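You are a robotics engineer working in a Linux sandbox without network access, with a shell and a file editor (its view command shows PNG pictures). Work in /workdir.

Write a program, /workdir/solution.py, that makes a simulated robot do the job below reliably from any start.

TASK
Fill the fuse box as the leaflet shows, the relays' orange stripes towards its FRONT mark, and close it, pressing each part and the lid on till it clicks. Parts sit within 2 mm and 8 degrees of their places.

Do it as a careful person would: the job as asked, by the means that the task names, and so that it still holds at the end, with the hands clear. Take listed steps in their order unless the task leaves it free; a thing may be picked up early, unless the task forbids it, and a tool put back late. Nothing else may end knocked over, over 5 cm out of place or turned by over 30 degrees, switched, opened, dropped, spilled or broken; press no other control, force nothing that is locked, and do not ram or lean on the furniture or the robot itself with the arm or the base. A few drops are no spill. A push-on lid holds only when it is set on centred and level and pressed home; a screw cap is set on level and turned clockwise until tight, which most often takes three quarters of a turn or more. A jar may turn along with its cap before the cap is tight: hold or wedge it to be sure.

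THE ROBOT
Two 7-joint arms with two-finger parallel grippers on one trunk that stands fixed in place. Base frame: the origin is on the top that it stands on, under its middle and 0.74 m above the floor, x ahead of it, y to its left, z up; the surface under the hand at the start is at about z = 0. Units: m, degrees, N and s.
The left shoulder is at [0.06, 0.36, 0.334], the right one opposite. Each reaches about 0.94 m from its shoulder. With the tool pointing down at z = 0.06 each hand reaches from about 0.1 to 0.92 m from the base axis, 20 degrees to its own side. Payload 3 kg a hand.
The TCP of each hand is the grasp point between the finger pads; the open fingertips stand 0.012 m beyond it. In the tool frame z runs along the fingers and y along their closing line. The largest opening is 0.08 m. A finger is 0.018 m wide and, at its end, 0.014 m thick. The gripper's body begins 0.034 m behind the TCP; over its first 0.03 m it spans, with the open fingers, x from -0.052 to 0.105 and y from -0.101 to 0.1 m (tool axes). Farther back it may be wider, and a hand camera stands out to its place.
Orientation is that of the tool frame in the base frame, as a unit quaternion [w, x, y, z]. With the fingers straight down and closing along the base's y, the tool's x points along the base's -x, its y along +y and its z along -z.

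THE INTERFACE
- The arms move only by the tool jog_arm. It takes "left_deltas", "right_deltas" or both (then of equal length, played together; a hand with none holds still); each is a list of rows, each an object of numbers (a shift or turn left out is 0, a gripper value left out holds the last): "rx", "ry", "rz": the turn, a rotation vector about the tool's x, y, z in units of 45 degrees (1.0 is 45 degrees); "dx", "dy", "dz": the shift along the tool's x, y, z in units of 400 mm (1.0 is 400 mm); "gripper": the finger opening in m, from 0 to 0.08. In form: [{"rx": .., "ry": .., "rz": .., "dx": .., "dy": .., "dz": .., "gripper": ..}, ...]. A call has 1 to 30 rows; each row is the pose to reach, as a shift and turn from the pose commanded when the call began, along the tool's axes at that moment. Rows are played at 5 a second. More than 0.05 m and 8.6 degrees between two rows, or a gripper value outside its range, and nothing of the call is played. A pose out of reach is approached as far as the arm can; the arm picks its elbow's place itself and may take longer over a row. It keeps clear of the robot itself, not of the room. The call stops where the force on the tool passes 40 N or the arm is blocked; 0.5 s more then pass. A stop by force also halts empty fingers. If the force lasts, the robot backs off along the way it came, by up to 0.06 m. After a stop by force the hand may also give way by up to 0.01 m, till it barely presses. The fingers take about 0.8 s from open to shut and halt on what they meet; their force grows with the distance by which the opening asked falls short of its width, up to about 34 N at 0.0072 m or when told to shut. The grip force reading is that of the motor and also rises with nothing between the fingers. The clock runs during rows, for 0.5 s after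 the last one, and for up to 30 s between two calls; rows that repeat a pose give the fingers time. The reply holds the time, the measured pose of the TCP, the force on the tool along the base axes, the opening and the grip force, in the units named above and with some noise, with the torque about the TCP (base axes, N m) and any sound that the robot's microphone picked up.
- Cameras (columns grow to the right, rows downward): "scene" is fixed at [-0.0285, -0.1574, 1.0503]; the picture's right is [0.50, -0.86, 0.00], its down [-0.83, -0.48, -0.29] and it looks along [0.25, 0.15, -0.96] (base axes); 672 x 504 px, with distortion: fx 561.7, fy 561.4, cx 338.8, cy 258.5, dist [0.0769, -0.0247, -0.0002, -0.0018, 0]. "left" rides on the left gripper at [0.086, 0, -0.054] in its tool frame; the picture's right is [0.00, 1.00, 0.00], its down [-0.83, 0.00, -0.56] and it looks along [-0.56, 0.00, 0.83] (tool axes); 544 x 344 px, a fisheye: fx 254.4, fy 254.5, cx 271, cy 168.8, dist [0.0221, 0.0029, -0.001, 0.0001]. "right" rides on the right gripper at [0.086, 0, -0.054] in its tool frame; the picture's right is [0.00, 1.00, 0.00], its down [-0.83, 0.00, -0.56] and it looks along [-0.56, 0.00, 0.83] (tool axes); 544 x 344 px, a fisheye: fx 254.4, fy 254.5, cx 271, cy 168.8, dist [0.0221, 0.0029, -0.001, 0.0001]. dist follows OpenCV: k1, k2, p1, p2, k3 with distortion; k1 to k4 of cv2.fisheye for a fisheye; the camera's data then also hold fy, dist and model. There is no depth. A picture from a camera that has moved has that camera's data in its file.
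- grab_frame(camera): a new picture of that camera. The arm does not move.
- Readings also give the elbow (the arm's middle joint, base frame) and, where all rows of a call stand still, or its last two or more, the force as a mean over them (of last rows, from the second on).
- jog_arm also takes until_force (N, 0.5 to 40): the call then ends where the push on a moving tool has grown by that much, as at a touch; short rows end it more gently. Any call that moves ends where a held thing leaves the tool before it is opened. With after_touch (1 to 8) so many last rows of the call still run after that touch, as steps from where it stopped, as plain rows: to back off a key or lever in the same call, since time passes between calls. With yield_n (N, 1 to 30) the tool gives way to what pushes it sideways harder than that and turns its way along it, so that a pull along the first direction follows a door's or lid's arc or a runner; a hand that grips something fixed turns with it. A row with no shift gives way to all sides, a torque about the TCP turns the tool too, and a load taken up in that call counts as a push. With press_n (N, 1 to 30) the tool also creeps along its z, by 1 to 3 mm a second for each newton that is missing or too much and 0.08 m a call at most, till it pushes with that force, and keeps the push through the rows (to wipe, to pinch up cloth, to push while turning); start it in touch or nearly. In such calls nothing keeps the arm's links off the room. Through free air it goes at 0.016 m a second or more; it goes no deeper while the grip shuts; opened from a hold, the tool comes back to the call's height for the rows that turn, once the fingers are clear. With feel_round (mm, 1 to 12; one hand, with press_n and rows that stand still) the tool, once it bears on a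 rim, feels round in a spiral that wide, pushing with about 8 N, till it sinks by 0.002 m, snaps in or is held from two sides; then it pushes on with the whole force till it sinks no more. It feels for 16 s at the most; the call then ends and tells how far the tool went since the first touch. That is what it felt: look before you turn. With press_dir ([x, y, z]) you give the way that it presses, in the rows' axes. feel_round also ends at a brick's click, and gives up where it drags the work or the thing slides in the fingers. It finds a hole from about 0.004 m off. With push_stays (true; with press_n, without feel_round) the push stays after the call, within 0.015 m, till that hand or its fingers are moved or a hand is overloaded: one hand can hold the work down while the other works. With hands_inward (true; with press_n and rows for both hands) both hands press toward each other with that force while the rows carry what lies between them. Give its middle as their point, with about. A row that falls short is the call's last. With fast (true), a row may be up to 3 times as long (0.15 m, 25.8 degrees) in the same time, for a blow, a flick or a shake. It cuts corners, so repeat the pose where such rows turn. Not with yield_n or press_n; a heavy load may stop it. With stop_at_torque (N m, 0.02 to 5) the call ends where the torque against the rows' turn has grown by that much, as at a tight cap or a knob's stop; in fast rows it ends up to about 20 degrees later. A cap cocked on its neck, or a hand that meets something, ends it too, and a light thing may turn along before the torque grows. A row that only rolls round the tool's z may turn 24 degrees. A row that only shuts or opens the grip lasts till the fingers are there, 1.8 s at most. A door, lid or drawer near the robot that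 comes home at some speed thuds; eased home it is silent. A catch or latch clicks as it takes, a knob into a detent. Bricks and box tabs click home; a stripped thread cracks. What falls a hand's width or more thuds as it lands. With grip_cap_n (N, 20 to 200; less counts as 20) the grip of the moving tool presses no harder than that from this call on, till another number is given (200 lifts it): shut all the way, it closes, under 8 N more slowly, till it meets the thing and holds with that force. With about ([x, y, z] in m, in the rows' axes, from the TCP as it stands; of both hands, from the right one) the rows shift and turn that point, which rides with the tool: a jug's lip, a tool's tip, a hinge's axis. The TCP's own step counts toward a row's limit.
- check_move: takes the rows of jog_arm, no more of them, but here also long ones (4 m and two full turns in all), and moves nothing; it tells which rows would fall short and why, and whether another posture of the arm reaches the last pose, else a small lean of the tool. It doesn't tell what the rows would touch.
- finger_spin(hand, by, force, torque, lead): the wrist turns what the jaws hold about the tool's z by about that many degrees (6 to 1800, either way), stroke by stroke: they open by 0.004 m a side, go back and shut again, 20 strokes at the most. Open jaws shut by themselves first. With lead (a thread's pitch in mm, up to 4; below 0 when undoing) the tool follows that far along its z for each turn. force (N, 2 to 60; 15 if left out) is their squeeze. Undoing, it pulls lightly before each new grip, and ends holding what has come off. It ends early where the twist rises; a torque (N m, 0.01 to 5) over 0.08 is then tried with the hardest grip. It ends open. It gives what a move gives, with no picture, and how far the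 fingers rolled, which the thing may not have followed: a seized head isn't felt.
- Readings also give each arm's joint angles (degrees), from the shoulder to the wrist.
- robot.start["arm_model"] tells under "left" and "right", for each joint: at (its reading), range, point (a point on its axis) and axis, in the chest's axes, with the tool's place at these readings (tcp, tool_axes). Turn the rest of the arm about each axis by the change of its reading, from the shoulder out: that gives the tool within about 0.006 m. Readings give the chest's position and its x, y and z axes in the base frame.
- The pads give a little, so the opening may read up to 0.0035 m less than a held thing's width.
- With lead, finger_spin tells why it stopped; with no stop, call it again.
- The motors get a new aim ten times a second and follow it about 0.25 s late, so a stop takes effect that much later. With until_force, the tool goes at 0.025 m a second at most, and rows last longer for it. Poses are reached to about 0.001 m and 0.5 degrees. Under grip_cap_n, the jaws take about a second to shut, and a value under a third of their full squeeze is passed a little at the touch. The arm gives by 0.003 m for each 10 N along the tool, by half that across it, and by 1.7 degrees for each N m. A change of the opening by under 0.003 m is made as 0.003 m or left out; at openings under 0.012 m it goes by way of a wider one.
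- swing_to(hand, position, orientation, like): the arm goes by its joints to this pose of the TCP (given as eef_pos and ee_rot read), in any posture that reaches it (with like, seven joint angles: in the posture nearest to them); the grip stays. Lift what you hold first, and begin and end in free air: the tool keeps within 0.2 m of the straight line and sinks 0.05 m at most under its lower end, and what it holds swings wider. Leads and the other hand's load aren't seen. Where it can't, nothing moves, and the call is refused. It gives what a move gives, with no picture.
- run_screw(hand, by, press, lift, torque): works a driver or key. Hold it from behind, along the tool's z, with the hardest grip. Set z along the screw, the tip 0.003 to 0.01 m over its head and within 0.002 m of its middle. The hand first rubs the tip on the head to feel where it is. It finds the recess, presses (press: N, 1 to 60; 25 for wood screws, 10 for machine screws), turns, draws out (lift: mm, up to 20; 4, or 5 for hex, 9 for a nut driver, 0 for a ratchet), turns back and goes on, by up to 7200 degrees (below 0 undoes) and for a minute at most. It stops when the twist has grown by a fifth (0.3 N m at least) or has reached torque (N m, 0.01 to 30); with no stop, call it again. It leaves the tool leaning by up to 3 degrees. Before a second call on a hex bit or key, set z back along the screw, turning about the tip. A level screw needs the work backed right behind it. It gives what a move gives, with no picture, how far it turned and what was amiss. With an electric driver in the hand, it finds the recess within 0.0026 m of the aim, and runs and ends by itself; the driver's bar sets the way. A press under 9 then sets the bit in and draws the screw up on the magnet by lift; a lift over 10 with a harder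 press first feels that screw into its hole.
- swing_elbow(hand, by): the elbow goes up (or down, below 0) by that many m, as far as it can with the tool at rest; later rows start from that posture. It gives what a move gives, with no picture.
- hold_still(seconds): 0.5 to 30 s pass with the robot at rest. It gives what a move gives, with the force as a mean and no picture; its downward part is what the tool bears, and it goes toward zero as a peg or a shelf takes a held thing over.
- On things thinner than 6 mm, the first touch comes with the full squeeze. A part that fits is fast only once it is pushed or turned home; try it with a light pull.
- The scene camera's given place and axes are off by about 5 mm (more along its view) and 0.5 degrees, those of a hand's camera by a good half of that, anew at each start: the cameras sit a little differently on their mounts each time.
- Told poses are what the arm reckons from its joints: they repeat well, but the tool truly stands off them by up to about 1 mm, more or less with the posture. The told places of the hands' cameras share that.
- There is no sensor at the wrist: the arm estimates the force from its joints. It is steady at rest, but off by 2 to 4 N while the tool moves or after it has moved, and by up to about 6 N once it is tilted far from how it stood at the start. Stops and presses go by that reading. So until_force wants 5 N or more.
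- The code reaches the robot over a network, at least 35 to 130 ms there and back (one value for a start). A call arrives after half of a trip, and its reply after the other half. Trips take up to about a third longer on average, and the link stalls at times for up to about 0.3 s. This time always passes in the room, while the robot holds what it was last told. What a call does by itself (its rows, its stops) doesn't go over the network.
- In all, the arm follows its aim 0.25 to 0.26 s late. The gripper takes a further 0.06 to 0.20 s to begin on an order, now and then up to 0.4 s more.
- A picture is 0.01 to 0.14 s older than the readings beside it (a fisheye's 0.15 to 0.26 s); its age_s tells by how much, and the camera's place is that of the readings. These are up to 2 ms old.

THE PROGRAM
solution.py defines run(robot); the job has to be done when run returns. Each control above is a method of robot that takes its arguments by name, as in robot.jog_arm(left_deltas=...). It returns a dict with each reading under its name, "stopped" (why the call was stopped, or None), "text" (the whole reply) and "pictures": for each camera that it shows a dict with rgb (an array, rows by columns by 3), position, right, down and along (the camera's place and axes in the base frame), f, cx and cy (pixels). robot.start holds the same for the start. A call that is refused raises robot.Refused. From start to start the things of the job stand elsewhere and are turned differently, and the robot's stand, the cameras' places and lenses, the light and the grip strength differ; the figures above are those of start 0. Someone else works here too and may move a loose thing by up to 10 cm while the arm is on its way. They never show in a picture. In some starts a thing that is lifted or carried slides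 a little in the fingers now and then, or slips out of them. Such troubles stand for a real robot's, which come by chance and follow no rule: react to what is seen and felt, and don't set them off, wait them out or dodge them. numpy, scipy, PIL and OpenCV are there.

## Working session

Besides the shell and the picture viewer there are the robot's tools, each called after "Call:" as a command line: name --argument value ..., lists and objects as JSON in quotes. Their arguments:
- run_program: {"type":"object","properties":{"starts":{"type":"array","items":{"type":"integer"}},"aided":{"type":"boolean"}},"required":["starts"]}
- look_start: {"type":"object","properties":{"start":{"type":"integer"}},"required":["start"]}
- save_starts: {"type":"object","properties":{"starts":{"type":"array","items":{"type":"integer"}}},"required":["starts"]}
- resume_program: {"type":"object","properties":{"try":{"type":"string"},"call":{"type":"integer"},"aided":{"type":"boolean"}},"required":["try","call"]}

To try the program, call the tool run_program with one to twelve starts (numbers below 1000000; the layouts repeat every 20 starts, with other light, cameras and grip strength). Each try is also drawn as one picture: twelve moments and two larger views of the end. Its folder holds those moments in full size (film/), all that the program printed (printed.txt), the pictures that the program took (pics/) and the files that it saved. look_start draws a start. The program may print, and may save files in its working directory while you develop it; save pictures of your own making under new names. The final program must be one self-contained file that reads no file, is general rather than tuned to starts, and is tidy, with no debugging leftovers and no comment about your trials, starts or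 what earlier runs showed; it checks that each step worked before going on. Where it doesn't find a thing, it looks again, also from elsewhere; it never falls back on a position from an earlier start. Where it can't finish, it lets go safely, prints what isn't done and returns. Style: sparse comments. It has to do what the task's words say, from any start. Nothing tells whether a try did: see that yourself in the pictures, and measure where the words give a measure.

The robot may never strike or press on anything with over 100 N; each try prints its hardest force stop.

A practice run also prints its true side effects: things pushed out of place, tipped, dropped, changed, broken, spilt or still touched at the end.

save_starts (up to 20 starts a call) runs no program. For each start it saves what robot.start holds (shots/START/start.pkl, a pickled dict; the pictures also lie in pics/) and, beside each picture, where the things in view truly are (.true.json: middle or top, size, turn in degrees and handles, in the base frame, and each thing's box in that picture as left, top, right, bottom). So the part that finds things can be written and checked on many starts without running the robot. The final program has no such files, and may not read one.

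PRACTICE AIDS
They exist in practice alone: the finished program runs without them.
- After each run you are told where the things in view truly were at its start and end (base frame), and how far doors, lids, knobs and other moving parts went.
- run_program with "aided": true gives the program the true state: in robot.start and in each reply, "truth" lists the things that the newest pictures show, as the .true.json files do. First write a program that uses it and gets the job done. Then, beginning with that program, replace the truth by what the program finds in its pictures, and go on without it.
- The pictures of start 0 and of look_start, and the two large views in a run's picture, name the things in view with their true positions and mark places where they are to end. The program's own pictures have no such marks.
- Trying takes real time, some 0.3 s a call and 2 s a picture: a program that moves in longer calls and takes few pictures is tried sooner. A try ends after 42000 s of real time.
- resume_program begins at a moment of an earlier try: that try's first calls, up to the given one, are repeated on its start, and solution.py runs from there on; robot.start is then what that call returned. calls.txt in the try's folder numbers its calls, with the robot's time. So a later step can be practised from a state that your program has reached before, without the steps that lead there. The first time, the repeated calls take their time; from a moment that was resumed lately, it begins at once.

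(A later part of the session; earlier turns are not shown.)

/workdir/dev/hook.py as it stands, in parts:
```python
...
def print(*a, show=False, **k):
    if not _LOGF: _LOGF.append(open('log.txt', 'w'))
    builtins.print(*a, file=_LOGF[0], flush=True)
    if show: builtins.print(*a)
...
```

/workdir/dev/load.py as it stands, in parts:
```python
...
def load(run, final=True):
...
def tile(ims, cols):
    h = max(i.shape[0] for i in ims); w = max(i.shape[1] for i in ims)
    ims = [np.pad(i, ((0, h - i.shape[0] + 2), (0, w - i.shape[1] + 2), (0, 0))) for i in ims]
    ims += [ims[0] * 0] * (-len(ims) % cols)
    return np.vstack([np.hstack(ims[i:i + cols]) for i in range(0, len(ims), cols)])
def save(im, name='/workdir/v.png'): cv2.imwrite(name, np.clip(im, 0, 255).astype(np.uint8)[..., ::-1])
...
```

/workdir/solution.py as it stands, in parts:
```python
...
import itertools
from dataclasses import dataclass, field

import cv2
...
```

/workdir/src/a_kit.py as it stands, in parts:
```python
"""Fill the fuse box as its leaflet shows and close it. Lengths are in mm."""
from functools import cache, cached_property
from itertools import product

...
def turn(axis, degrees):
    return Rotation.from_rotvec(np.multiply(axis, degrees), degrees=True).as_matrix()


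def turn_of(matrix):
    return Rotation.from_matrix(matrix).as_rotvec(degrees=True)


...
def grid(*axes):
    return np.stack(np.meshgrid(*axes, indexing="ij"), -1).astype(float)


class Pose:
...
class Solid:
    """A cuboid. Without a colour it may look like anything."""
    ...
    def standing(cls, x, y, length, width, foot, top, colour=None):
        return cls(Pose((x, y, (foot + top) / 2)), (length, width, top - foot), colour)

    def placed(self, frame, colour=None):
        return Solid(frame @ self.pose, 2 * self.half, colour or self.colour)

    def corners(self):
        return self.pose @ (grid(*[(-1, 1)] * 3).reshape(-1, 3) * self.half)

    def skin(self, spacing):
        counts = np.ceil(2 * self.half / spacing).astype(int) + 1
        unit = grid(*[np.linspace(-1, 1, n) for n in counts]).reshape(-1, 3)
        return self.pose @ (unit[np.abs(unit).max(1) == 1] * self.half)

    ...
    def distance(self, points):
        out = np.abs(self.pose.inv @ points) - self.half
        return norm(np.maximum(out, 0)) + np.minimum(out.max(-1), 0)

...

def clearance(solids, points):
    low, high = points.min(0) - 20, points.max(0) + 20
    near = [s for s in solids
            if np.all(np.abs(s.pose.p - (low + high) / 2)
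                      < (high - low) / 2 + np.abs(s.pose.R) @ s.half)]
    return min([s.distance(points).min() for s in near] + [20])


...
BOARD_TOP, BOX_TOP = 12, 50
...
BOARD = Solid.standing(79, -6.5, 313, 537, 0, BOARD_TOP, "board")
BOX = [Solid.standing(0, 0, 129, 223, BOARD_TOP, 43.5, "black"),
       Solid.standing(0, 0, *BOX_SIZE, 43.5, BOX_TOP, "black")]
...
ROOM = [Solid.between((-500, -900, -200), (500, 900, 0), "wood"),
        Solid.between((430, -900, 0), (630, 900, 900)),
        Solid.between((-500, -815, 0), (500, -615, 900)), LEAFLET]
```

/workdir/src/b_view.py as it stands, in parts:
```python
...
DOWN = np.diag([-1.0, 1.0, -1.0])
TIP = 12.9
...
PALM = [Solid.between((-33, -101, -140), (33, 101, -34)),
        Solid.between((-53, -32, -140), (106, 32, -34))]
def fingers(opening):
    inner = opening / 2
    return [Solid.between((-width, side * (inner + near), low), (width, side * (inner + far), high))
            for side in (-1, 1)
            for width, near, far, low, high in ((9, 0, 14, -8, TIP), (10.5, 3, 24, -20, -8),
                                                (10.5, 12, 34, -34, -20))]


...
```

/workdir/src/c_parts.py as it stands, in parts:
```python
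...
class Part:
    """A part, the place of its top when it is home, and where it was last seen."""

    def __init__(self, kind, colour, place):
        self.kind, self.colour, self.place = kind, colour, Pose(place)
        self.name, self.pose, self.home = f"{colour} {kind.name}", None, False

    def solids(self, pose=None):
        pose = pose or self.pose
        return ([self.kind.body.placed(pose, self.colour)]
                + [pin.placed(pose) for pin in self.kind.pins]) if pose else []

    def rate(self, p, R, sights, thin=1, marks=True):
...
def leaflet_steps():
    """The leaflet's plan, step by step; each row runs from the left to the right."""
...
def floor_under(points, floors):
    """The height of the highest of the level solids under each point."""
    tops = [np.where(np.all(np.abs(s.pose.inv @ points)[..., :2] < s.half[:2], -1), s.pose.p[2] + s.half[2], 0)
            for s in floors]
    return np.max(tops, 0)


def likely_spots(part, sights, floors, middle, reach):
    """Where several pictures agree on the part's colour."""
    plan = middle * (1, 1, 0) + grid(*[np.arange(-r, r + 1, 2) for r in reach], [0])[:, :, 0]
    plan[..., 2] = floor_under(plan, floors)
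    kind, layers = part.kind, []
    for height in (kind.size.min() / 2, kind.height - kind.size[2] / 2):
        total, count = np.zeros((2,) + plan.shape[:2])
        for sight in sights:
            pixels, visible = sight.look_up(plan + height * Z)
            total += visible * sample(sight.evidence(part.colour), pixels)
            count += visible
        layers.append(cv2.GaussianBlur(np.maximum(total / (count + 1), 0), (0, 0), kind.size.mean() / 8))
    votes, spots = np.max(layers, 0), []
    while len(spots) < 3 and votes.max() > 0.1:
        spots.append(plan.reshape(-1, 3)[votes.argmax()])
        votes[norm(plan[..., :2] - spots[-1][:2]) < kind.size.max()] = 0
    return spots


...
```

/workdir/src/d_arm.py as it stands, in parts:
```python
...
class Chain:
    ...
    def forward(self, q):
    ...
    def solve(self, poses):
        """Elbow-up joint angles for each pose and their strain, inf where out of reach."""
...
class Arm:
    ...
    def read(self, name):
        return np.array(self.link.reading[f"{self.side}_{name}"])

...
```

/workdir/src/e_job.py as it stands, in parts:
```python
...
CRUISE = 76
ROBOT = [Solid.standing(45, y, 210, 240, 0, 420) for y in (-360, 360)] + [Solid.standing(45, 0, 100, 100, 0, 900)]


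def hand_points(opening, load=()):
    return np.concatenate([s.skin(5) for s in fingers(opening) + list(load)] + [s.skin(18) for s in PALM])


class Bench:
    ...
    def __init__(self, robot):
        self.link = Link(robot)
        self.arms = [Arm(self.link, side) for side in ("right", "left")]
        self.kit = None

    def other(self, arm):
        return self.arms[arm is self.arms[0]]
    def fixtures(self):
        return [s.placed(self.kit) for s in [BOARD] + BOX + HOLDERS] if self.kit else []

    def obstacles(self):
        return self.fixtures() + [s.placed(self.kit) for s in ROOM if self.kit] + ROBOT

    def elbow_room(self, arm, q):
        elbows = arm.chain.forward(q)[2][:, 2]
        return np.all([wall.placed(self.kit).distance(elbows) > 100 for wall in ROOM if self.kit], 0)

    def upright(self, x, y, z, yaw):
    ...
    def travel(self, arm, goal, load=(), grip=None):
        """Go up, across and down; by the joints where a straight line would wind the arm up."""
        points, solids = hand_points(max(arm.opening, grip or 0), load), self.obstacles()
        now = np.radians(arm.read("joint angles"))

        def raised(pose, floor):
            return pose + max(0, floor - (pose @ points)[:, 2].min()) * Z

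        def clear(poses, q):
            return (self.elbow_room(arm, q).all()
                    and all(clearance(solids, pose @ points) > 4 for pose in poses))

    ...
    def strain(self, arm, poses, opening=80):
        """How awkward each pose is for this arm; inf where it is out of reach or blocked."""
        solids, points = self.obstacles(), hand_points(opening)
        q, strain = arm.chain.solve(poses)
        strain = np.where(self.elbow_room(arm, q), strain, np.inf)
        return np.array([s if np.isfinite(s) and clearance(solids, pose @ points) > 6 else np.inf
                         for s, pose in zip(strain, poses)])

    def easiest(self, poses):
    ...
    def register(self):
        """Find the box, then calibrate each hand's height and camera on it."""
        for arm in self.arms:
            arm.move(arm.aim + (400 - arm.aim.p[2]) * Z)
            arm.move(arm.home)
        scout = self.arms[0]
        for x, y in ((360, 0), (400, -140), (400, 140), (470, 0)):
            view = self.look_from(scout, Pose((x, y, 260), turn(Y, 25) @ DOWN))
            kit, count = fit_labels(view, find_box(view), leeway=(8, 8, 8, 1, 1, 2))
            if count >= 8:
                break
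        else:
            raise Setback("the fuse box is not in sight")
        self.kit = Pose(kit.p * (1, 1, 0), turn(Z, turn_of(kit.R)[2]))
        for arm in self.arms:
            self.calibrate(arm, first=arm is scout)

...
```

View /workdir/v.png

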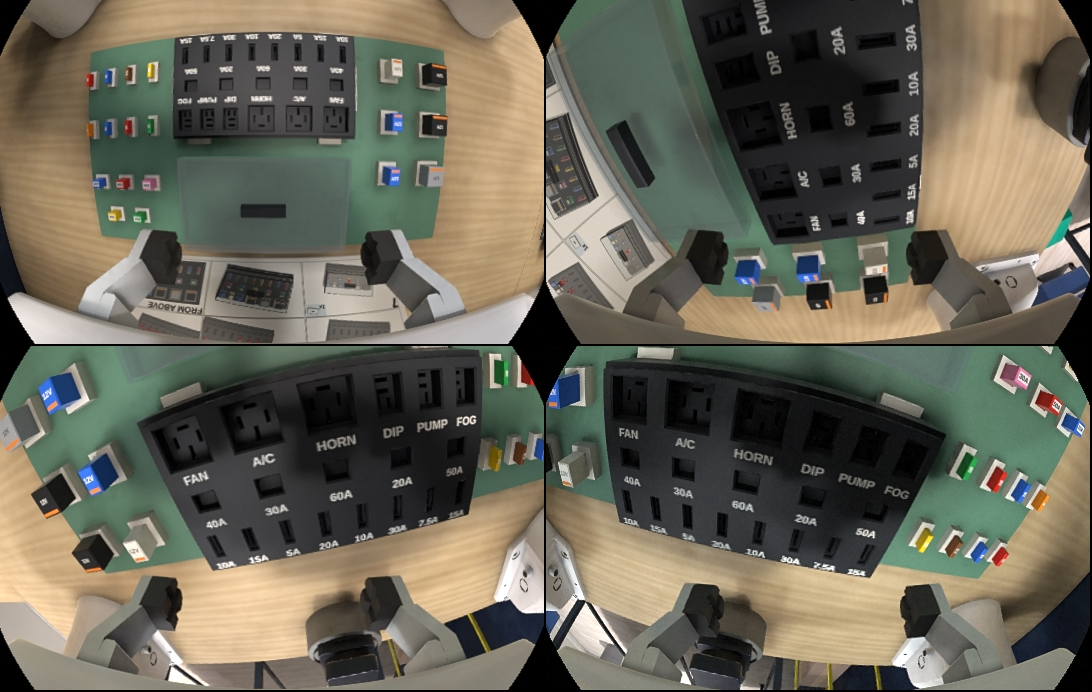

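```bash
cd /workdir && python - <<'E'
import re
s=open('src/e_job.py').read()
s=s.replace('''def hand_points(opening, load=()):
    return np.concatenate([s.skin(5) for s in fingers(opening) + list(load)] + [s.skin(18) for s in PALM])
''','''@cache
def hand_points(opening):
    return np.concatenate([s.skin(3) for s in fingers(opening)] + [s.skin(14) for s in PALM])
''')
s=s.replace('''        self.kit = None

    def other''','''        self.kit, self.room, self.parts = None, [], []

    def other''')
s=s.replace('''    def obstacles(self):
        return self.fixtures() + [s.placed(self.kit) for s in ROOM if self.kit] + ROBOT

    def elbow_room(self, arm, q):
        elbows = arm.chain.forward(q)[2][:, 2]
        return np.all([wall.placed(self.kit).distance(elbows) > 100 for wall in ROOM if self.kit], 0)
''','''    def obstacles(self, but=None):
        parts = [part for part in self.parts if part.pose and part is not but]
        return sum([part.solids(self.kit @ part.pose) for part in parts], self.fixtures() + self.room + ROBOT)

    def elbow_room(self, arm, q):
        elbows = arm.chain.forward(q)[2][:, 2]
        return np.all([wall.distance(elbows) > 100 for wall in self.room], 0)

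    def ease(self, arm, poses):
        """Joint angles and strain for each pose; the strain is inf where the arm can't take it."""
        q, strain = arm.chain.solve(poses)
        return q, np.where(self.elbow_room(arm, q), strain, np.inf)
''')
s=s.replace('''        points, solids = hand_points(max(arm.opening, grip or 0), load), self.obstacles()
''','''        points = np.concatenate([hand_points(round(max(arm.opening, grip or 0)))] + [s.skin(4) for s in load])
        solids = self.obstacles()
''')
s=s.replace('''        q, strain = arm.chain.solve(poses)
        strain = np.where(self.elbow_room(arm, q), strain, np.inf)
        return np.array([s if np.isfinite(s) and clearance(solids, pose @ points) > 6 else np.inf
                         for s, pose in zip(strain, poses)])
''','''        return np.array([s if np.isfinite(s) and clearance(solids, pose @ points) > 6 else np.inf
                         for s, pose in zip(self.ease(arm, poses)[1], poses)])
''')
s=s.replace('''        self.kit = Pose(kit.p * (1, 1, 0), turn(Z, turn_of(kit.R)[2]))
''','''        self.kit = Pose(kit.p * (1, 1, 0), turn(Z, turn_of(kit.R)[2]))
        self.room = [s.placed(self.kit) for s in ROOM]
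''')
open('src/e_job.py','w').write(s)

s=open('src/c_parts.py').read()
s=s.replace('''    def solids(self, pose=None):
        pose = pose or self.pose
        return ([self.kind.body.placed(pose, self.colour)]
                + [pin.placed(pose) for pin in self.kind.pins]) if pose else []
''','''    def solids(self, pose):
        return [self.kind.body.placed(pose, self.colour)] + [pin.placed(pose) for pin in self.kind.pins]
''')
s=s.replace('''"""A part, the place of its top when it is home, and where it was last seen."""''','''"""A part, the place of its top when it is home, and where it was last seen, both in the kit's frame."""''')
open('src/c_parts.py','w').write(s)
E
cat > src/f_plan.py <<'E'


# ---------------------------------------------------------------- planning grasps

PASS_BITE = 5.5
STAGES = [(x, y) for x in (180, 165) for y in (150, 195, 240)] + [(205, -150), (100, -215), (10, -205), (77, 168)]


class Grasp:
    """The tool's pose in a part's frame, the part's width between the pads, and what speaks against it."""

    def __init__(self, tool, width, cost=0):
        self.tool, self.width, self.cost = tool, width, cost

    def opening(self, gap):
        return max(round(self.width + 2 * gap), 12)


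@cache
def top_grasps(kind, bite):
    return [Grasp(Pose((TIP - bite) * Z, turn(Z, yaw) @ DOWN), kind.size[int(yaw % 180 == 0)])
            for yaw in kind.yaws]


def side_grasps(kind, pose, floor):
    """Ways to take a part from above however it lies, the firmest first."""
    up, found = pose.R[2], []
    down = -np.sign(up) * (np.abs(up) == np.abs(up).max())
    tips = grid((-9, 9), [0], [TIP]).reshape(-1, 3)
    for axis, across in enumerate(np.eye(3)):
        if abs(up[axis]) > 0.3:
            continue
        width = kind.height if axis == 2 else kind.size[axis]
        middle = -Z * (kind.height if axis == 2 else kind.size[2]) / 2
        ticks = [[0] if along else np.arange(0.5 - half, half) for along, half in zip(across, kind.body.half)]
        face = kind.body.pose @ grid(*ticks).reshape(-1, 3)
        for sign, tilt, offset in product((1, -1), (0, 15, -15, 30, -30), np.arange(-16, 16.1, 0.8)):
            ahead = turn(across, tilt) @ down
            R = np.c_[np.cross(sign * across, ahead), sign * across, ahead]
            level = Pose(middle + offset * R[:, 0], R)
            for height in (0.8, 3.5, 6.5, 10, 14):
                tool = level + down * ((pose @ level @ tips)[:, 2].min() - floor - height)
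                x, _, z = (tool.inv @ face).T
                area = np.sum((np.abs(x) < 9) & (z < TIP) & (z > -8))
                if area >= 14:
                    cost = 4 / np.sqrt(min(area, 150)) + abs(tilt) / 150 + abs(offset) / 100
                    found.append(Grasp(tool, width, cost + 0.4 * (axis == 2) + 0.1 * (height < 2)))
    return sorted(found, key=lambda grasp: grasp.cost)


def share_part(giving, taking):
    """Whether two hands have room on one part, with the top left free for the second."""
    tips = giving.tool @ grid((-9, 9), [0], [TIP, -8]).reshape(-1, 3)
    if tips[:, 2].max() > -PASS_BITE - 1.2:
        return False
    hand = [s.placed(giving.tool) for s in fingers(giving.width) + fingers(giving.opening(3)) + PALM]
    return clearance(hand, taking.tool @ hand_points(taking.opening(3))) > 1


class Plan:
    def __init__(self, cost, arm, grasp, gap, goal, taker=None, taking=None, meeting=None):
        self.cost, self.arm, self.grasp, self.opening, self.goal = cost, arm, grasp, grasp.opening(gap), goal
        self.taker, self.taking, self.meeting = taker, taking, meeting


class Planner(Bench):
    """Chooses who takes a part and how: straight to its socket, by way of the other hand, or aside first."""

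    def floor(self, part, pose):
        return float(floor_under(pose @ part.kind.body.pose.p, [BOARD] + BOX))

    def finger_gap(self, pose, grasp, solids):
        """The widest gap beside the part with which the hand comes down freely; 0 where it can't."""
        tool = self.kit @ pose @ grasp.tool
        for gap in (4, 2.5, 1.5):
            points = hand_points(grasp.opening(gap))
            if all(clearance(solids, (tool + rise * Z) @ points) > 0.6 for rise in (0, 6)):
                return gap
        return 0

    def socket_option(self, part, arm, grasp):
        """The strain and the part's pose for the easier way round in which it fits its socket."""
        goals = [part.place @ Pose(R=turn(Z, yaw)) for yaw in (0, 180)[:2 - part.kind.keyed]]
        strain = self.ease(arm, [self.kit @ goal @ grasp.tool for goal in goals])[1] + (0, 0.3)[:len(goals)]
        return strain.min(), goals[strain.argmin()]

    def direct_plans(self, part, pose, solids):
        if pose.R[2, 2] < 0.95:
            return
        for arm, grasp in product(self.arms, top_grasps(part.kind, part.kind.bite)):
            strain, goal = self.socket_option(part, arm, grasp)
            strain += self.ease(arm, [self.kit @ pose @ grasp.tool])[1][0]
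            if gap := self.finger_gap(pose, grasp, solids):
                yield Plan(strain + 0.5 / gap, arm, grasp, gap, goal)

    def meeting(self, giver, giving, taking):
        """The strain and the part's pose at which both hands hold it most easily."""
        apart = (giving.tool.R - taking.tool.R)[:, 2] * np.sign(giver.home.p[1])
        facing = Rotation.align_vectors([-Y], [apart])[0].as_matrix()
        poses = [Pose((x, 0, z), turn(Z, yaw) @ turn(X, lean) @ turn(Y, roll) @ facing)
                 for x, z in ((380, 300), (450, 360)) for roll in range(0, 360, 20)
                 for yaw, lean in ((0, 0), (20, 0), (-20, 0), (0, 20), (0, -20))]
        hands = (giver, giving), (self.other(giver), taking)
        strain = sum(self.ease(arm, [pose @ grasp.tool for pose in poses])[1] for arm, grasp in hands)
        for index in np.argsort(strain)[:20]:
            points = np.concatenate([poses[index] @ grasp.tool @ (hand_points(20) - back * Z)
                                     for _, grasp in hands for back in (0, 100)])
            if clearance(self.room + ROBOT, points) > 15:
                return strain[index], poses[index]
        return np.inf, None

    def free_grasps(self, pose, grasps, solids):
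        """For each attitude of the tool the best of the grasps that is free, with its gap."""
        attitudes = {}
        for grasp in grasps:
            attitudes.setdefault(grasp.tool.R.round(2).tobytes(), []).append(grasp)
        for alike in attitudes.values():
            free = ((grasp, gap) for grasp in alike if (gap := self.finger_gap(pose, grasp, solids)))
            if best := min(islice(free, 5), key=lambda f: f[0].cost + 0.5 / f[1], default=None):
                yield best

    def pass_plans(self, part, pose, solids):
        grasps = side_grasps(part.kind, pose, self.floor(part, pose))
        for taking in top_grasps(part.kind, PASS_BITE):
            sharing = [grasp for grasp in grasps if share_part(grasp, taking)]
            for giving, gap in self.free_grasps(pose, sharing, solids):
                for giver in self.arms:
                    taker = self.other(giver)
                    strain, goal = self.socket_option(part, taker, taking)
                    strain += self.ease(giver, [self.kit @ pose @ giving.tool])[1][0]
                    if strain < 2.5:
                        more, meeting = self.meeting(giver, giving, taking)
                        yield Plan(strain + more + 2 * giving.cost + 1 / gap, giver, giving, gap, goal,
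                                   taker, taking, meeting)

    def plan(self, part, pose, extra=()):
        """The best way from this pose into the socket, or None."""
        solids = self.obstacles(but=part) + list(extra)
        for plans in (self.direct_plans, self.pass_plans):
            best = min(plans(part, pose, solids), key=lambda plan: plan.cost, default=None)
            if best and best.cost < 5:
                return best
E
sed -i 's/^from itertools import product/from itertools import islice, product/' src/a_kit.py
cat > dev/plantest.py <<'E'
exec(open('/workdir/dev/load.py').read())
A=pickle.load(open('dev/layouts_all.pkl','rb')); A.update(pickle.load(open('dev/layouts.pkl','rb')))
class R:
    Refused=Exception
def bench(n):
    r=[k for k in A if int(k.split('start')[1])%20==n][0]
    robot=R(); robot.start=pickle.load(open('shots/%d/start.pkl'%n,'rb'))
    b=Planner(robot); kit,ps=A[r]; b.kit=Pose(*kit); b.room=[s.placed(b.kit) for s in ROOM]
    b.parts=sum(leaflet_steps(),[])
    for p,P in zip(b.parts,ps):
        p.pose=Pose(*P)
        if p.pose.R[2,2]<0.9:
            low=(p.pose@p.kind.corners)[:,2].min(); p.pose=p.pose+(b.floor(p,p.pose)-low)*Z
    b.room+=[Solid.standing(155,0,129,223,12,37,'white').placed(b.kit),Solid.standing(155,0,14,56,37,52,'black').placed(b.kit)][:0]
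    return b
def desc(b,p,pl):
    if not pl: return 'NONE'
    t=b.kit@p.pose@pl.grasp.tool
    s='%.1f %s op%d/%d gc%.2f yaw%d tilt%d tip%.1f'%(pl.cost,pl.arm.side[0],pl.opening,pl.grasp.width,pl.grasp.cost,np.degrees(np.arctan2(-t.R[1,0],-t.R[0,0])),np.degrees(np.arccos(-t.R[2,2]-1e-9)),(t@np.array([[9,0,TIP],[-9,0,TIP]]))[:,2].min())
    if pl.taker: s+=' meet %s g%s t%s'%(pl.meeting.p,(pl.meeting@pl.grasp.tool).R[:,2].round(1),(pl.meeting@pl.taking.tool).R[:,2].round(1))
    return s
if __name__=='__main__':
  for n in map(int,sys.argv[1:]):
    b=bench(n); out=[]
    for p in b.parts:
        t=time.time(); pl=b.plan(p,p.pose)
        if p.pose.R[2,2]<0.9 or not pl: print(n,p.name,desc(b,p,pl),'%.0fs'%(time.time()-t))
        else: out.append('%s%.1f'%(pl.arm.side[0],pl.cost))
        p.pose=p.place
    print(n,' '.join(out))
E
time python dev/plantest.py 0 1
```

```text
0 black cube relay NONE 7s
0 green cartridge fuse NONE 17s
0 red cartridge fuse 1.3 r op22/14 gc0.47 yaw-153 tilt2 tip18.5 meet [450.   0. 360.] g[-0.4  0.9 -0.3] t[-0.4 -0.5 -0.8] 16s
0 blue blade fuse NONE 2s
0 r0.1 r0.1 r0.1 r0.2 l0.2 l0.1 l0.1 l0.1 l0.6 l0.3 l0.2 l0.1 l0.1 l0.1 l0.1
1 black cube relay NONE 7s
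1 blue micro relay 2.2 r op30/22 gc0.96 yaw140 tilt1 tip26.0 meet [450.   0. 360.] g[-0.5  0.7 -0.5] t[-0.5 -0.7 -0.5] 10s
1 yellow blade fuse NONE 2s
1 green blade fuse NONE 2s
1 r0.1 r0.1 r0.1 r0.2 r0.1 l0.1 l0.1 l0.1 l0.1 l0.7 l0.4 l0.2 l0.1 l0.1 l0.1
real	1m6.015s
user	1m6.125s
sys	0m0.036s
```

```bash
cd /workdir && cat > /tmp/t.py <<'E'
import sys; sys.argv=['x']; __name__='y'
exec(open('/workdir/dev/plantest.py').read())
b=bench(0)
p=b.parts[0]; solids=b.obstacles(but=p)
print(p.pose.p)
for arm,g in product(b.arms,top_grasps(p.kind,9)):
    t=b.kit@p.pose@g.tool
    print(arm.side,b.socket_option(p,arm,g)[0],b.ease(arm,[t])[1],b.finger_gap(p.pose,g,solids),[ (i,round(s.distance(t@hand_points(36)).min(),1)) for i,s in enumerate(solids) if s.distance(t@hand_points(36)).min()<2], len(solids))
for p in b.parts:
  if p.pose.R[2,2]<0.9:
    solids=b.obstacles(but=p)
    gs=side_grasps(p.kind,p.pose,12); print(p.name,len(gs))
    for tk in top_grasps(p.kind,PASS_BITE):
        t=time.time()
        pre=[g for g in gs if (g.tool @ grid((-9, 9), [0], [TIP, -8]).reshape(-1, 3))[:,2].max()<=-PASS_BITE-1.2]
        sh=[g for g in gs if share_part(g,tk)]; t1=time.time()-t
        fr=list(b.free_grasps(p.pose,sh,solids))
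        print('  pre',len(pre),'share',len(sh),'free',len(fr),t1,time.time()-t-t1)
E
python /tmp/t.py
```

```text
[-28. 235.  49.]
right 2.5776805040430954e-11 [0.] 0 [(27, np.float64(-17.9))] 68
right 0.43143766849805126 [0.17] 0 [(27, np.float64(-17.9))] 68
left inf [inf] 0 [(27, np.float64(-17.9))] 68
left 0.025188677665316038 [inf] 0 [(27, np.float64(-17.9))] 68
green cartridge fuse 2430
  pre 1446 share 107 free 0 3.390239715576172 1.628288984298706
  pre 1446 share 159 free 0 3.3537869453430176 2.357221841812134
  pre 1446 share 78 free 0 3.3611204624176025 1.1571407318115234
  pre 1446 share 78 free 0 3.266777276992798 1.1458079814910889
red cartridge fuse 2392
  pre 1424 share 107 free 2 3.2258927822113037 0.6710073947906494
  pre 1424 share 160 free 4 3.275531768798828 1.4409816265106201
  pre 1424 share 78 free 2 3.2589080333709717 0.44344019889831543
  pre 1424 share 78 free 2 3.4368958473205566 0.4795382022857666
blue blade fuse 573
  pre 337 share 2 free 0 0.8546311855316162 0.04288911819458008
  pre 337 share 2 free 0 0.7953252792358398 0.04207777976989746
```

```bash
cd /workdir && python - <<'E'
s=open('src/e_job.py').read()
s=s.replace('''ROBOT = [Solid.standing(45, y, 210, 240, 0, 420) for y in (-360, 360)] + [Solid.standing(45, 0, 100, 100, 0, 900)]
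''','''ROBOT = [Solid.standing(45, 0, 100, 100, 0, 900)] + [
    Solid.standing(x, y, *block) for y in (-360, 360)
    for x, *block in ((20, 230, 90, 0, 220), (10, 205, 170, 0, 220), (60, 180, 240, 220, 420))]
''')
open('src/e_job.py','w').write(s)
E
cat > src/f_plan.py <<'E'


# ---------------------------------------------------------------- planning grasps

PASS_BITE = 5.5
PAD = grid((-9, 9), [0], (-8, TIP)).reshape(-1, 3)
STAGES = grid(range(-50, 220, 25), range(-245, 260, 25), [0]).reshape(-1, 3)


class Grasp:
    """The tool's pose in a part's frame, the part's width between the pads, and what speaks against it."""

    def __init__(self, tool, width, cost=0):
        self.tool, self.width, self.cost = tool, width, cost

    def opening(self, gap):
        return max(round(self.width + 2 * gap), 12)


@cache
def top_grasps(kind, bite):
    return [Grasp(Pose((TIP - bite) * Z, turn(Z, yaw) @ DOWN), kind.size[int(yaw % 180 == 0)])
            for yaw in kind.yaws]


@cache
def side_grasps(kind, up):
    """Ways to take a part from above however it lies: a list for each attitude of the tool, firmest first."""
    up, found = np.array(up), []
    down, foot = -np.sign(up) * (np.abs(up) == np.abs(up).max()), (kind.corners @ up).min()
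    for across, sign, tilt in product(np.eye(3), (1, -1), (0, 15, -15, 30, -30)):
        if abs(up @ across) > 0.3:
            continue
        size = np.where(across * Z, kind.height, kind.size)
        ticks = [[0] if along else np.arange(0.5 - half, half) for along, half in zip(across, kind.body.half)]
        face = kind.body.pose @ grid(*ticks).reshape(-1, 3)
        ahead = turn(across, tilt) @ down
        R, alike = np.c_[np.cross(sign * across, ahead), sign * across, ahead], []
        for offset, height in product(np.arange(-16, 16.1, 0.8), (0.8, 3.5, 6.5, 10, 14)):
            tool = Pose(offset * R[:, 0] - Z * size / 2, R)
            tool += down * ((tool @ PAD @ up).min() - foot - height)
            touched = tool.inv @ face
            area = np.all((touched > PAD[0]) & (touched < PAD[-1]) | (Y > 0), 1).sum()
            cost = 4 / np.sqrt(np.clip(area, 1, 150)) + abs(tilt) / 150 + abs(offset) / 100
            if area >= 14:
                alike.append(Grasp(tool, size @ across, cost + 0.4 * across[2] + 0.1 * (height < 2)))
        found.append(sorted(alike, key=lambda grasp: grasp.cost))
    return found


@cache
def giving_grasps(kind, up, taking):
    """Those of the side grasps that leave the top free for a second hand."""
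    taker = taking.tool @ hand_points(taking.opening(3))

    def has_room(grasp):
        hand = fingers(grasp.width) + fingers(grasp.opening(3)) + PALM
        return clearance(hand, grasp.tool.inv @ taker) > 1

    low = [[grasp for grasp in alike if (grasp.tool @ PAD)[:, 2].max() < -PASS_BITE - 1.2]
           for alike in side_grasps(kind, up)]
    return [list(filter(has_room, alike)) for alike in low if any(map(has_room, alike[::5] + alike[-1:]))]


def up_in(pose):
    return tuple(pose.R[2].round(2) + 0)


@dataclass
class Plan:
    """An arm takes the part, and it or a taker brings it to a goal in the kit's frame."""
    cost: float
    arm: Arm
    grasp: Grasp
    gap: float
    goal: Pose
    aside: bool = False
    taking: Grasp = None
    meeting: Pose = None


class Planner(Bench):
    """Chooses who takes a part and how: straight to its socket, by way of the other hand, or aside first."""

    def finger_gap(self, pose, grasp, solids):
        """The widest gap beside the part with which the hand comes down freely; 0 where it can't."""
        tool = self.kit @ pose @ grasp.tool
        for gap in (4, 2.5, 1.5):
            points = hand_points(grasp.opening(gap))
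            if all(clearance(solids, (tool + rise * Z) @ points) > 0.6 for rise in (0, 6)):
                return gap
        return 0

    def free_grasps(self, pose, attitudes, solids):
        """For each attitude of the tool the best free grasp, its gap, and each arm's strain there."""
        for alike in filter(None, attitudes):
            strain = [self.ease(arm, [self.kit @ pose @ alike[0].tool])[1][0] for arm in self.arms]
            free = ((grasp, gap) for grasp in alike if (gap := self.finger_gap(pose, grasp, solids)))
            if min(strain) < 2 and (best := min(islice(free, 5), key=lambda f: f[0].cost + 0.5 / f[1], default=None)):
                yield from ((arm, *best, s + 2 * best[0].cost + 1 / best[1])
                            for arm, s in zip(self.arms, strain) if s < 2)

    @cache
    def socket_option(self, part, arm, grasp):
        """The strain and the part's pose for the easier way round in which it fits its socket."""
        goals = [part.place @ Pose(R=turn(Z, yaw)) for yaw in (0, 180)[:2 - part.kind.keyed]]
        strain = self.ease(arm, [self.kit @ goal @ grasp.tool for goal in goals])[1] + (0, 0.3)[:len(goals)]
        return strain.min(), goals[strain.argmin()]

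    @cache
    def meeting(self, giver, giving, taking):
        """The strain and the part's pose at which both hands hold it most easily."""
        apart = (giving.tool.R - taking.tool.R)[:, 2] * np.sign(giver.home.p[1])
        facing = Rotation.align_vectors([-Y], [apart])[0].as_matrix()
        poses = [Pose((x, 0, z), turn(Z, yaw) @ turn(X, lean) @ turn(Y, roll) @ facing)
                 for x, z in ((380, 300), (450, 360)) for roll in range(0, 360, 20)
                 for yaw, lean in ((0, 0), (20, 0), (-20, 0), (0, 20), (0, -20))]
        hands = (giver, giving), (self.other(giver), taking)
        strain = sum(self.ease(arm, [pose @ grasp.tool for pose in poses])[1] for arm, grasp in hands)
        for index in np.argsort(strain)[:20]:
            points = np.concatenate([poses[index] @ grasp.tool @ (hand_points(20) - back * Z)
                                     for _, grasp in hands for back in (0, 100)])
            if clearance(self.room + ROBOT, points) > 15:
                return strain[index], poses[index]
        return np.inf, None

    def direct_plans(self, part, pose, solids):
        attitudes = [[grasp] for grasp in top_grasps(part.kind, part.kind.bite) if pose.R[2, 2] > 0.95]
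        for arm, grasp, gap, cost in self.free_grasps(pose, attitudes, solids):
            strain, goal = self.socket_option(part, arm, grasp)
            yield Plan(cost + strain, arm, grasp, gap, goal)

    def pass_plans(self, part, pose, solids):
        for taking in top_grasps(part.kind, PASS_BITE):
            attitudes = giving_grasps(part.kind, up_in(pose), taking)
            for arm, grasp, gap, cost in self.free_grasps(pose, attitudes, solids):
                strain, goal = self.socket_option(part, self.other(arm), taking)
                if strain < 2:
                    more, meeting = self.meeting(arm, grasp, taking)
                    yield Plan(cost + strain + more, arm, grasp, gap, goal, taking=taking, meeting=meeting)

    def plan_fitting(self, part, pose, solids, limit=6):
        """The best way from this pose into the socket, or None."""
        for plans in (self.direct_plans, self.pass_plans):
            best = min(plans(part, pose, solids), key=lambda plan: plan.cost, default=None)
            if best and best.cost < limit:
                return best

    def plan_aside(self, part, solids):
        """A way to move the part to a free spot from which it can be fitted, or None."""
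        up = np.array(up_in(part.pose))
        flat = Rotation.align_vectors([Z], [np.sign(up) * (np.abs(up) == np.abs(up).max())])[0].as_matrix()
        middle = (flat @ part.kind.body.pose.p) * (1, 1, 0) + Z * ((part.kind.corners @ flat[2]).min() - BOARD_TOP)
        room = [clearance(solids[1:], self.kit @ (spot + [[0, 0, BOARD_TOP + 2]]), 34) for spot in STAGES]
        spots = [(STAGES[i], (34 - room[i]) / 10) for i in np.argsort(room)[:-9:-1]]
        goals = [(Pose(spot, turn(Z, yaw)) @ Pose(-middle, flat), cost)
                 for spot, cost in spots for yaw in range(0, 360, 30)]
        plans = []
        grasps = self.free_grasps(part.pose, side_grasps(part.kind, up_in(part.pose)), self.obstacles(but=part))
        for arm, grasp, gap, cost in sorted(grasps, key=lambda g: g[3])[:3]:
            strain = self.ease(arm, [self.kit @ goal @ grasp.tool for goal, _ in goals])[1]
            plans += [Plan(cost + s + more, arm, grasp, gap, goal, aside=True)
                      for (goal, more), s in zip(goals, strain) if s < 2]
        plans.sort(key=lambda plan: plan.cost)
        for limit in (4, 6):
            for plan in plans[:80]:
                if self.finger_gap(plan.goal, plan.grasp, solids) and self.plan_fitting(part, plan.goal, solids, limit):
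                    return plan
E
python - <<'E'
s=open('/workdir/src/a_kit.py').read()
s=s.replace('''def clearance(solids, points):
    low, high = points.min(0) - 20, points.max(0) + 20''','''def clearance(solids, points, most=20):
    low, high = points.min(0) - most, points.max(0) + most''').replace("for s in near] + [20])","for s in near] + [most])")
s=s.replace("from functools import","from dataclasses import dataclass\nfrom functools import")
open('/workdir/src/a_kit.py','w').write(s)
s=open('/workdir/dev/plantest.py').read()
s=s.replace("""    b.room+=[Solid.standing(155,0,129,223,12,37,'white').placed(b.kit),Solid.standing(155,0,14,56,37,52,'black').placed(b.kit)][:0]
""","""    b.lid=[Solid.standing(155,0,129,223,12,37,'white').placed(b.kit),Solid.standing(155,0,14,56,37,52,'black').placed(b.kit)]
""")
s=s.replace("pl.opening","pl.grasp.opening(pl.gap)").replace("if pl.taker:","if pl.aside: s+=' aside %s'%(pl.goal@p.kind.body.pose.p).round()\n    if pl.taking:")
s=s[:s.index("if __name__")]+'''if __name__=='__main__':
  for n in map(int,sys.argv[1:]):
    b=bench(n); out=[]
    full=[Solid.standing(0,0,121,216,12,64).placed(b.kit)]
    for p in b.parts:
        t=time.time(); solids=b.obstacles(but=p)+b.lid+full; pl=b.plan_fitting(p,p.pose,solids)
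        if not pl:
            pl=b.plan_aside(p,solids); print(n,p.name,desc(b,p,pl),'%.0fs'%(time.time()-t))
            if pl: p.pose=pl.goal; pl=b.plan_fitting(p,p.pose,solids)
        if p.pose.R[2,2]<0.9 or not pl: print(n,p.name,desc(b,p,pl),'%.0fs'%(time.time()-t))
        else: out.append('%s%.1f'%(pl.arm.side[0],pl.cost))
        p.pose=p.place
    print(n,' '.join(out))
'''
open('/workdir/dev/plantest.py','w').write(s)
E
(OMP_NUM_THREADS=1 timeout 550 python dev/plantest.py 0 1 2 3 4 6 7 8 9 > /tmp/a.txt 2>&1 &
OMP_NUM_THREADS=1 timeout 550 python dev/plantest.py 11 12 13 14 15 16 17 18 19 > /tmp/b.txt 2>&1; wait); cat /tmp/a.txt /tmp/b.txt | cut -c1-150
```

```text
Traceback (most recent call last):
  File "/workdir/dev/plantest.py", line 25, in <module>
    b=bench(n); out=[]
  File "/workdir/dev/plantest.py", line 13, in bench
    low=(p.pose@p.kind.corners)[:,2].min(); p.pose=p.pose+(b.floor(p,p.pose)-low)*Z
                                                           ^^^^^^^
AttributeError: 'Planner' object has no attribute 'floor'
Traceback (most recent call last):
  File "/workdir/dev/plantest.py", line 25, in <module>
    b=bench(n); out=[]
  File "/workdir/dev/plantest.py", line 13, in bench
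    low=(p.pose@p.kind.corners)[:,2].min(); p.pose=p.pose+(b.floor(p,p.pose)-low)*Z
                                                           ^^^^^^^
AttributeError: 'Planner' object has no attribute 'floor'
```

```bash
cd /workdir && python - <<'E'
s=open('src/c_parts.py').read()
s=s.replace('''def likely_spots(''','''def laid_flat(kind, pose, floors):
    """The nearest pose in which the part lies flat on the floor under it."""
    up, middle = pose.R[2], pose @ kind.body.pose.p
    axis = np.sign(up) * (np.abs(up) == np.abs(up).max())
    R = Rotation.align_vectors([Z], [pose.R @ axis])[0].as_matrix() @ pose.R
    flat = Pose(middle - R @ kind.body.pose.p, R)
    return flat + Z * (floor_under(middle, floors) - (flat @ kind.corners)[:, 2].min())


def likely_spots(''')
open('src/c_parts.py','w').write(s)
s=open('src/f_plan.py').read()
a=s.index("        up = np.array(up_in(part.pose))"); b=s.index("        plans = []")
s=s[:a]+'''        kind = part.kind
        centred = part.pose + -(part.pose @ kind.body.pose.p)
        flat = laid_flat(kind, centred, [BOARD])
        room = [clearance(solids[1:], self.kit @ (spot + [[0, 0, BOARD_TOP + 2]]), 34) for spot in STAGES]
        goals = [(Pose(STAGES[i], turn(Z, yaw)) @ flat, (34 - room[i]) / 10)
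                 for i in np.argsort(room)[:-9:-1] for yaw in range(0, 360, 30)]
'''+s[b:].replace("side_grasps(part.kind,","side_grasps(kind,")
open('src/f_plan.py','w').write(s)
s=open('dev/plantest.py').read()
s=s.replace("low=(p.pose@p.kind.corners)[:,2].min(); p.pose=p.pose+(b.floor(p,p.pose)-low)*Z","p.pose=laid_flat(p.kind,p.pose,[BOARD])")
open('dev/plantest.py','w').write(s)
E
(OMP_NUM_THREADS=1 timeout 550 python -u dev/plantest.py 0 1 2 3 4 6 7 8 9 > /tmp/a.txt 2>&1 &
OMP_NUM_THREADS=1 timeout 550 python -u dev/plantest.py 11 12 13 14 15 16 17 18 19 > /tmp/b.txt 2>&1; wait); cat /tmp/a.txt /tmp/b.txt | cut -c1-150
```

```text
0 green cartridge fuse 3.2 l op22/14 gc0.47 yaw-71 tilt0 tip18.5 aside [200. 230.  18.] 60s
0 green cartridge fuse 1.1 l op22/14 gc0.41 yaw18 tilt0 tip15.5 meet [450.   0. 360.] g[-0.4 -0.9 -0.3] t[-0.4  0.5 -0.8] 61s
0 red cartridge fuse 1.3 r op22/14 gc0.51 yaw-153 tilt0 tip18.5 meet [450.   0. 360.] g[-0.4  0.9 -0.3] t[-0.4 -0.5 -0.8] 5s
0 blue blade fuse NONE 6s
0 blue blade fuse NONE 6s
0 r0.3 r0.3 r0.3 r0.3 r0.3 l0.3 l0.3 l0.3 l0.3 l0.8 l0.5 l0.3 l0.3 l0.3 l0.3 l0.3
1 blue micro relay 2.2 r op30/22 gc0.97 yaw140 tilt0 tip26.0 meet [450.   0. 360.] g[-0.5  0.7 -0.5] t[-0.5 -0.7 -0.5] 6s
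1 yellow blade fuse 4.1 l op27/19 gc0.94 yaw-144 tilt15 tip12.8 aside [200. 255.  14.] 9s
1 yellow blade fuse 2.4 r op27/19 gc1.10 yaw-174 tilt0 tip12.8 meet [450.   0. 360.] g[-0.5  0.7 -0.5] t[-0.5 -0.7 -0.5] 9s
1 green blade fuse 5.1 l op27/19 gc1.41 yaw-104 tilt15 tip12.8 aside [175. 230.  14.] 10s
1 green blade fuse 2.4 r op27/19 gc1.10 yaw45 tilt0 tip12.8 meet [450.   0. 360.] g[-0.5  0.7 -0.5] t[-0.5 -0.7 -0.5] 10s
1 r0.3 r0.3 r0.3 r0.3 r0.3 r0.3 l0.3 l0.3 l0.3 l0.3 l0.8 l0.5 l0.3 l0.3 l0.3 l0.3
2 black cube relay 2.9 r op36/28 gc0.33 yaw-179 tilt0 tip27.0 aside [175. 230.  36.] 29s
2 pink cartridge fuse 1.3 l op22/14 gc0.51 yaw-93 tilt0 tip18.5 meet [380.   0. 300.] g[-0.6 -0.7 -0.4] t[-0.6  0.7 -0.4] 6s
2 red blade fuse 2.9 l op13/5 gc0.33 yaw0 tilt0 tip23.5 aside [200. 155.  25.] 27s
2 blue blade fuse 2.9 l op13/5 gc0.33 yaw0 tilt0 tip23.5 aside [200. 155.  25.] 16s
2 orange blade fuse 2.9 l op13/5 gc0.33 yaw0 tilt0 tip23.5 aside [200. 155.  25.] 13s
2 red blade fuse NONE 9s
2 red blade fuse NONE 9s
2 r0.3 r0.3 r0.3 r0.3 r0.3 r0.3 r0.3 r0.3 l0.3 l0.3 r0.3 r0.3 r0.3 l0.7 l0.3 l0.3 l0.3
3 blue micro relay 2.2 r op30/22 gc0.97 yaw42 tilt0 tip26.0 meet [450.   0. 360.] g[-0.5  0.7 -0.5] t[-0.5 -0.7 -0.5] 5s
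3 blue micro relay 2.2 r op30/22 gc0.97 yaw-27 tilt0 tip26.0 meet [450.   0. 360.] g[-0.5  0.7 -0.5] t[-0.5 -0.7 -0.5] 4s
3 yellow blade fuse 4.8 l op27/19 gc1.27 yaw-79 tilt15 tip12.8 aside [175. 230.  14.] 9s
3 yellow blade fuse 2.4 r op27/19 gc1.10 yaw70 tilt0 tip12.8 meet [450.   0. 360.] g[-0.5  0.7 -0.5] t[-0.5 -0.7 -0.5] 9s
3 r0.3 r0.3 r0.3 r0.3 r0.3 l0.3 l0.3 l0.3 l0.3 l0.8 l0.5 l0.3 l0.3 l0.3 l0.3 l0.3
4 green cartridge fuse 1.3 l op22/14 gc0.51 yaw-122 tilt0 tip18.5 meet [450.   0. 360.] g[-0.4 -0.9 -0.3] t[-0.4  0.5 -0.8] 7s
4 r0.3 r0.3 r0.3 r0.3 r0.3 l0.3 l0.3 l0.3 l0.3 l0.3 l0.3 l0.3 l0.3 l0.3 l0.3 l0.3 l0.3 l0.3
6 red cartridge fuse 1.3 l op22/14 gc0.51 yaw-89 tilt0 tip18.5 meet [380.   0. 300.] g[-0.4 -0.5 -0.8] t[-0.4  0.9 -0.3] 6s
6 r0.3 r0.3 r0.3 r0.3 r0.3 l0.3 r0.3 l0.3 l0.3 l0.3 l0.4 l0.3 l0.3 l0.3 l0.3 l0.3 l0.3 l0.3
7 green cartridge fuse 1.3 l op22/14 gc0.51 yaw-161 tilt0 tip18.5 meet [450.   0. 360.] g[-0.4 -0.9 -0.3] t[-0.4  0.5 -0.8] 4s
7 pink cartridge fuse 1.3 l op22/14 gc0.51 yaw-122 tilt0 tip18.5 meet [450.   0. 360.] g[-0.4 -0.9 -0.3] t[-0.4  0.5 -0.8] 6s
7 r0.3 r0.3 r0.3 r0.3 r0.3 r0.3 l0.3 l0.3 l0.3 r0.3 r0.4 l0.4 l0.3 l0.3 l0.3 l0.3 l0.3
8 blue blade fuse 4.3 l op27/19 gc1.00 yaw-98 tilt0 tip12.8 aside [200. 230.  14.] 6s
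8 blue blade fuse 2.4 r op27/19 gc1.10 yaw111 tilt0 tip12.8 meet [450.   0. 360.] g[-0.5  0.7 -0.5] t[-0.5 -0.7 -0.5] 6s
8 r0.3 r0.3 r0.3 r0.3 r0.3 l0.3 r0.3 l0.3 l0.3 l0.3 l0.3 l0.8 l0.5 l0.3 l0.3 l0.3 l0.3 l0.3
9 orange blade fuse 3.5 l op27/19 gc0.62 yaw-93 tilt0 tip3.5 aside [200. 230.  18.] 23s
9 orange blade fuse 1.6 l op13/5 gc0.67 yaw26 tilt0 tip22.0 meet [450.   0. 360.] g[-0.3 -0.9 -0. ] t[0.3 0.9 0. ] 23s
9 r0.3 r0.3 r0.3 r0.3 r0.3 l0.3 r0.3 l0.3 l0.3 l0.3 l0.3 l0.8 l0.5 l0.3 l0.3 l0.3 l0.3 l0.3
11 blue cartridge fuse 1.3 l op22/14 gc0.51 yaw0 tilt0 tip18.5 meet [450.   0. 360.] g[-0.4 -0.9 -0.3] t[-0.4  0.5 -0.8] 10s
11 brown blade fuse 3.9 l op27/19 gc0.82 yaw-99 tilt0 tip12.8 aside [200. 230.  14.] 7s
11 brown blade fuse 2.4 r op27/19 gc1.10 yaw20 tilt0 tip12.8 meet [450.   0. 360.] g[-0.5  0.7 -0.5] t[-0.5 -0.7 -0.5] 7s
11 r0.3 r0.3 r0.3 r0.3 r0.3 l0.3 r0.3 l0.3 l0.3 l0.3 l0.4 l0.3 l0.3 l0.3 l0.3 l0.3 l0.3
12 blue blade fuse 4.2 l op22/19 gc0.74 yaw-104 tilt0 tip12.8 aside [200. 230.  14.] 7s
12 blue blade fuse 2.4 l op27/19 gc1.10 yaw-164 tilt0 tip12.8 meet [450.   0. 360.] g[-0.5 -0.7 -0.5] t[-0.5  0.7 -0.5] 7s
12 yellow blade fuse 5.3 l op27/19 gc1.50 yaw-110 tilt15 tip12.8 aside [200. 255.  14.] 10s
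12 yellow blade fuse 2.4 r op27/19 gc1.10 yaw99 tilt0 tip12.8 meet [450.   0. 360.] g[-0.5  0.7 -0.5] t[-0.5 -0.7 -0.5] 10s
12 blue blade fuse 4.2 l op27/19 gc0.97 yaw-89 tilt0 tip12.8 aside [200. 255.  14.] 5s
12 blue blade fuse 2.8 l op27/19 gc1.10 yaw-89 tilt0 tip12.8 meet [450.   0. 360.] g[-0.5 -0.7 -0.5] t[-0.5  0.7 -0.5] 5s
12 r0.3 r0.3 r0.3 r0.3 r0.3 l0.3 r0.3 l0.3 l0.3 l0.3 l0.3 l0.4 l0.3 l0.3 l0.3 l0.3
13 blue cartridge fuse 1.3 l op22/14 gc0.51 yaw-94 tilt0 tip18.5 meet [450.   0. 360.] g[-0.4 -0.9 -0.3] t[-0.4  0.5 -0.8] 5s
13 yellow blade fuse 5.1 l op27/19 gc1.44 yaw-122 tilt0 tip12.8 aside [200. 230.  14.] 10s
13 yellow blade fuse 2.4 r op27/19 gc1.10 yaw27 tilt0 tip12.8 meet [450.   0. 360.] g[-0.5  0.7 -0.5] t[-0.5 -0.7 -0.5] 10s
13 r0.3 r0.3 r0.3 r0.3 r0.3 l0.3 r0.3 l0.3 l0.3 l0.3 l0.8 l0.5 l0.3 l0.3 l0.3 l0.3 l0.3
14 blue blade fuse NONE 5s
14 blue blade fuse NONE 5s
14 r0.3 r0.3 r0.3 r0.3 r0.3 l0.3 l0.3 l0.3 l0.3 l0.3 l0.3 l0.3 l0.3 l0.3 l0.3 l0.3 l0.3 l0.3
15 brown blade fuse 4.4 l op27/19 gc1.10 yaw169 tilt0 tip12.8 aside [200. 155.  14.] 7s
15 brown blade fuse 2.4 r op27/19 gc1.10 yaw-10 tilt0 tip12.8 meet [450.   0. 360.] g[-0.5  0.7 -0.5] t[-0.5 -0.7 -0.5] 7s
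15 blue blade fuse 3.6 l op27/19 gc0.68 yaw-149 tilt0 tip12.8 aside [200. 255.  14.] 6s
15 blue blade fuse 2.4 r op27/19 gc1.10 yaw0 tilt0 tip12.8 meet [450.   0. 360.] g[-0.5  0.7 -0.5] t[-0.5 -0.7 -0.5] 6s
15 r0.3 r0.3 r0.3 r0.3 r0.3 l0.3 r0.3 l0.3 l0.3 l0.3 l0.3 l0.8 l0.5 l0.3 l0.3 l0.3 l0.3
16 blue micro relay 2.2 r op30/22 gc0.97 yaw169 tilt0 tip26.0 meet [450.   0. 360.] g[-0.5  0.7 -0.5] t[-0.5 -0.7 -0.5] 6s
16 red blade fuse 2.4 l op27/19 gc1.10 yaw-178 tilt0 tip12.8 meet [450.   0. 360.] g[-0.5 -0.7 -0.5] t[-0.5  0.7 -0.5] 0s
16 green blade fuse NONE 9s
16 green blade fuse NONE 9s
16 blue blade fuse 5.1 r op24/19 gc1.34 yaw73 tilt30 tip12.8 aside [200. 255.  14.] 6s
16 blue blade fuse 2.5 l op27/19 gc1.10 yaw-46 tilt0 tip12.8 meet [450.   0. 360.] g[-0.5 -0.7 -0.5] t[-0.5  0.7 -0.5] 6s
16 r0.3 r0.3 r0.3 r0.3 r0.3 r0.3 r0.3 r0.3 l0.3 l0.3 r0.3 r0.4 l0.4 l0.3 l0.3
17 pink cartridge fuse 1.3 l op22/14 gc0.51 yaw-78 tilt0 tip18.5 meet [450.   0. 360.] g[-0.4 -0.9 -0.3] t[-0.4  0.5 -0.8] 8s
17 blue blade fuse NONE 6s
17 blue blade fuse NONE 6s
17 r0.3 r0.3 r0.4 r0.4 r0.6 l0.3 l0.3 l0.3 l0.3 l0.3 l0.3 l0.3 l0.3 l0.3 l0.3 l0.3 l0.3
18 orange blade fuse 2.2 l op13/5 gc0.98 yaw-59 tilt0 tip10.0 meet [450.   0. 360.] g[-0.3 -0.9  0. ] t[ 0.3  0.9 -0. ] 2s
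18 yellow blade fuse 4.6 l op22/19 gc0.97 yaw-74 tilt15 tip12.8 aside [200. 255.  14.] 10s
18 yellow blade fuse 2.4 l op27/19 gc1.10 yaw-164 tilt0 tip12.8 meet [450.   0. 360.] g[-0.5 -0.7 -0.5] t[-0.5  0.7 -0.5] 10s
18 r0.3 r0.3 r0.3 r0.3 r0.3 r0.3 r0.3 r0.3 r0.3 l0.3 r0.3 r0.3 r0.3 l0.4 r0.3 l0.3 l0.3
19 red blade fuse 3.7 l op27/19 gc0.68 yaw124 tilt0 tip0.8 aside [200. 255.  14.] 2s
19 red blade fuse 2.4 r op27/19 gc1.10 yaw4 tilt0 tip12.8 meet [450.   0. 360.] g[-0.5  0.7 -0.5] t[-0.5 -0.7 -0.5] 2s
19 blue blade fuse NONE 4s
19 blue blade fuse NONE 4s
19 r0.3 l0.3 r0.5 l0.3 l0.4 l0.3 l0.3 l0.3 l0.3 l0.3 l0.3 l0.3 l0.3 l0.3 l0.3 l0.3 l0.3
```

```bash
cd /workdir && cat > /tmp/t.py <<'E'
import sys; sys.argv=['x']; __name__='y'
exec(open('/workdir/dev/plantest.py').read())
ims=[]
for n,i in ((0,18),(2,15),(14,18),(16,16),(17,18),(19,18),(12,12),(1,14)):
    b=bench(n); p=b.parts[i]
    if p.pose.R[2,2]>0.9: p=[q for q in b.parts if q.name==p.name and q.pose.R[2,2]<0.9][0]
    c=p.pose@p.kind.body.pose.p; sc=3; im=np.full((270,270,3),(60,110,80),np.uint8)
    for s in sorted([s.placed(b.kit.inv) for s in b.obstacles()[1:]],key=lambda s:s.pose.p[2]):
        if s.half.max()>150: continue
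        q=(s.corners()-c)[:,:2]; px=np.c_[135-q[:,1]*sc,135-q[:,0]*sc].astype(np.int32)
        col={'white':(240,240,240),'black':(20,20,20),'neutral':(150,150,150)}.get(s.colour,(200,80,80))
        cv2.fillConvexPoly(im,cv2.convexHull(px),col)
    cv2.putText(im,str(n),(5,20),0,0.7,(255,255,0),2); ims.append(im)
save(tile(ims,4))
E
python /tmp/t.py
```

```text
(no output)
```

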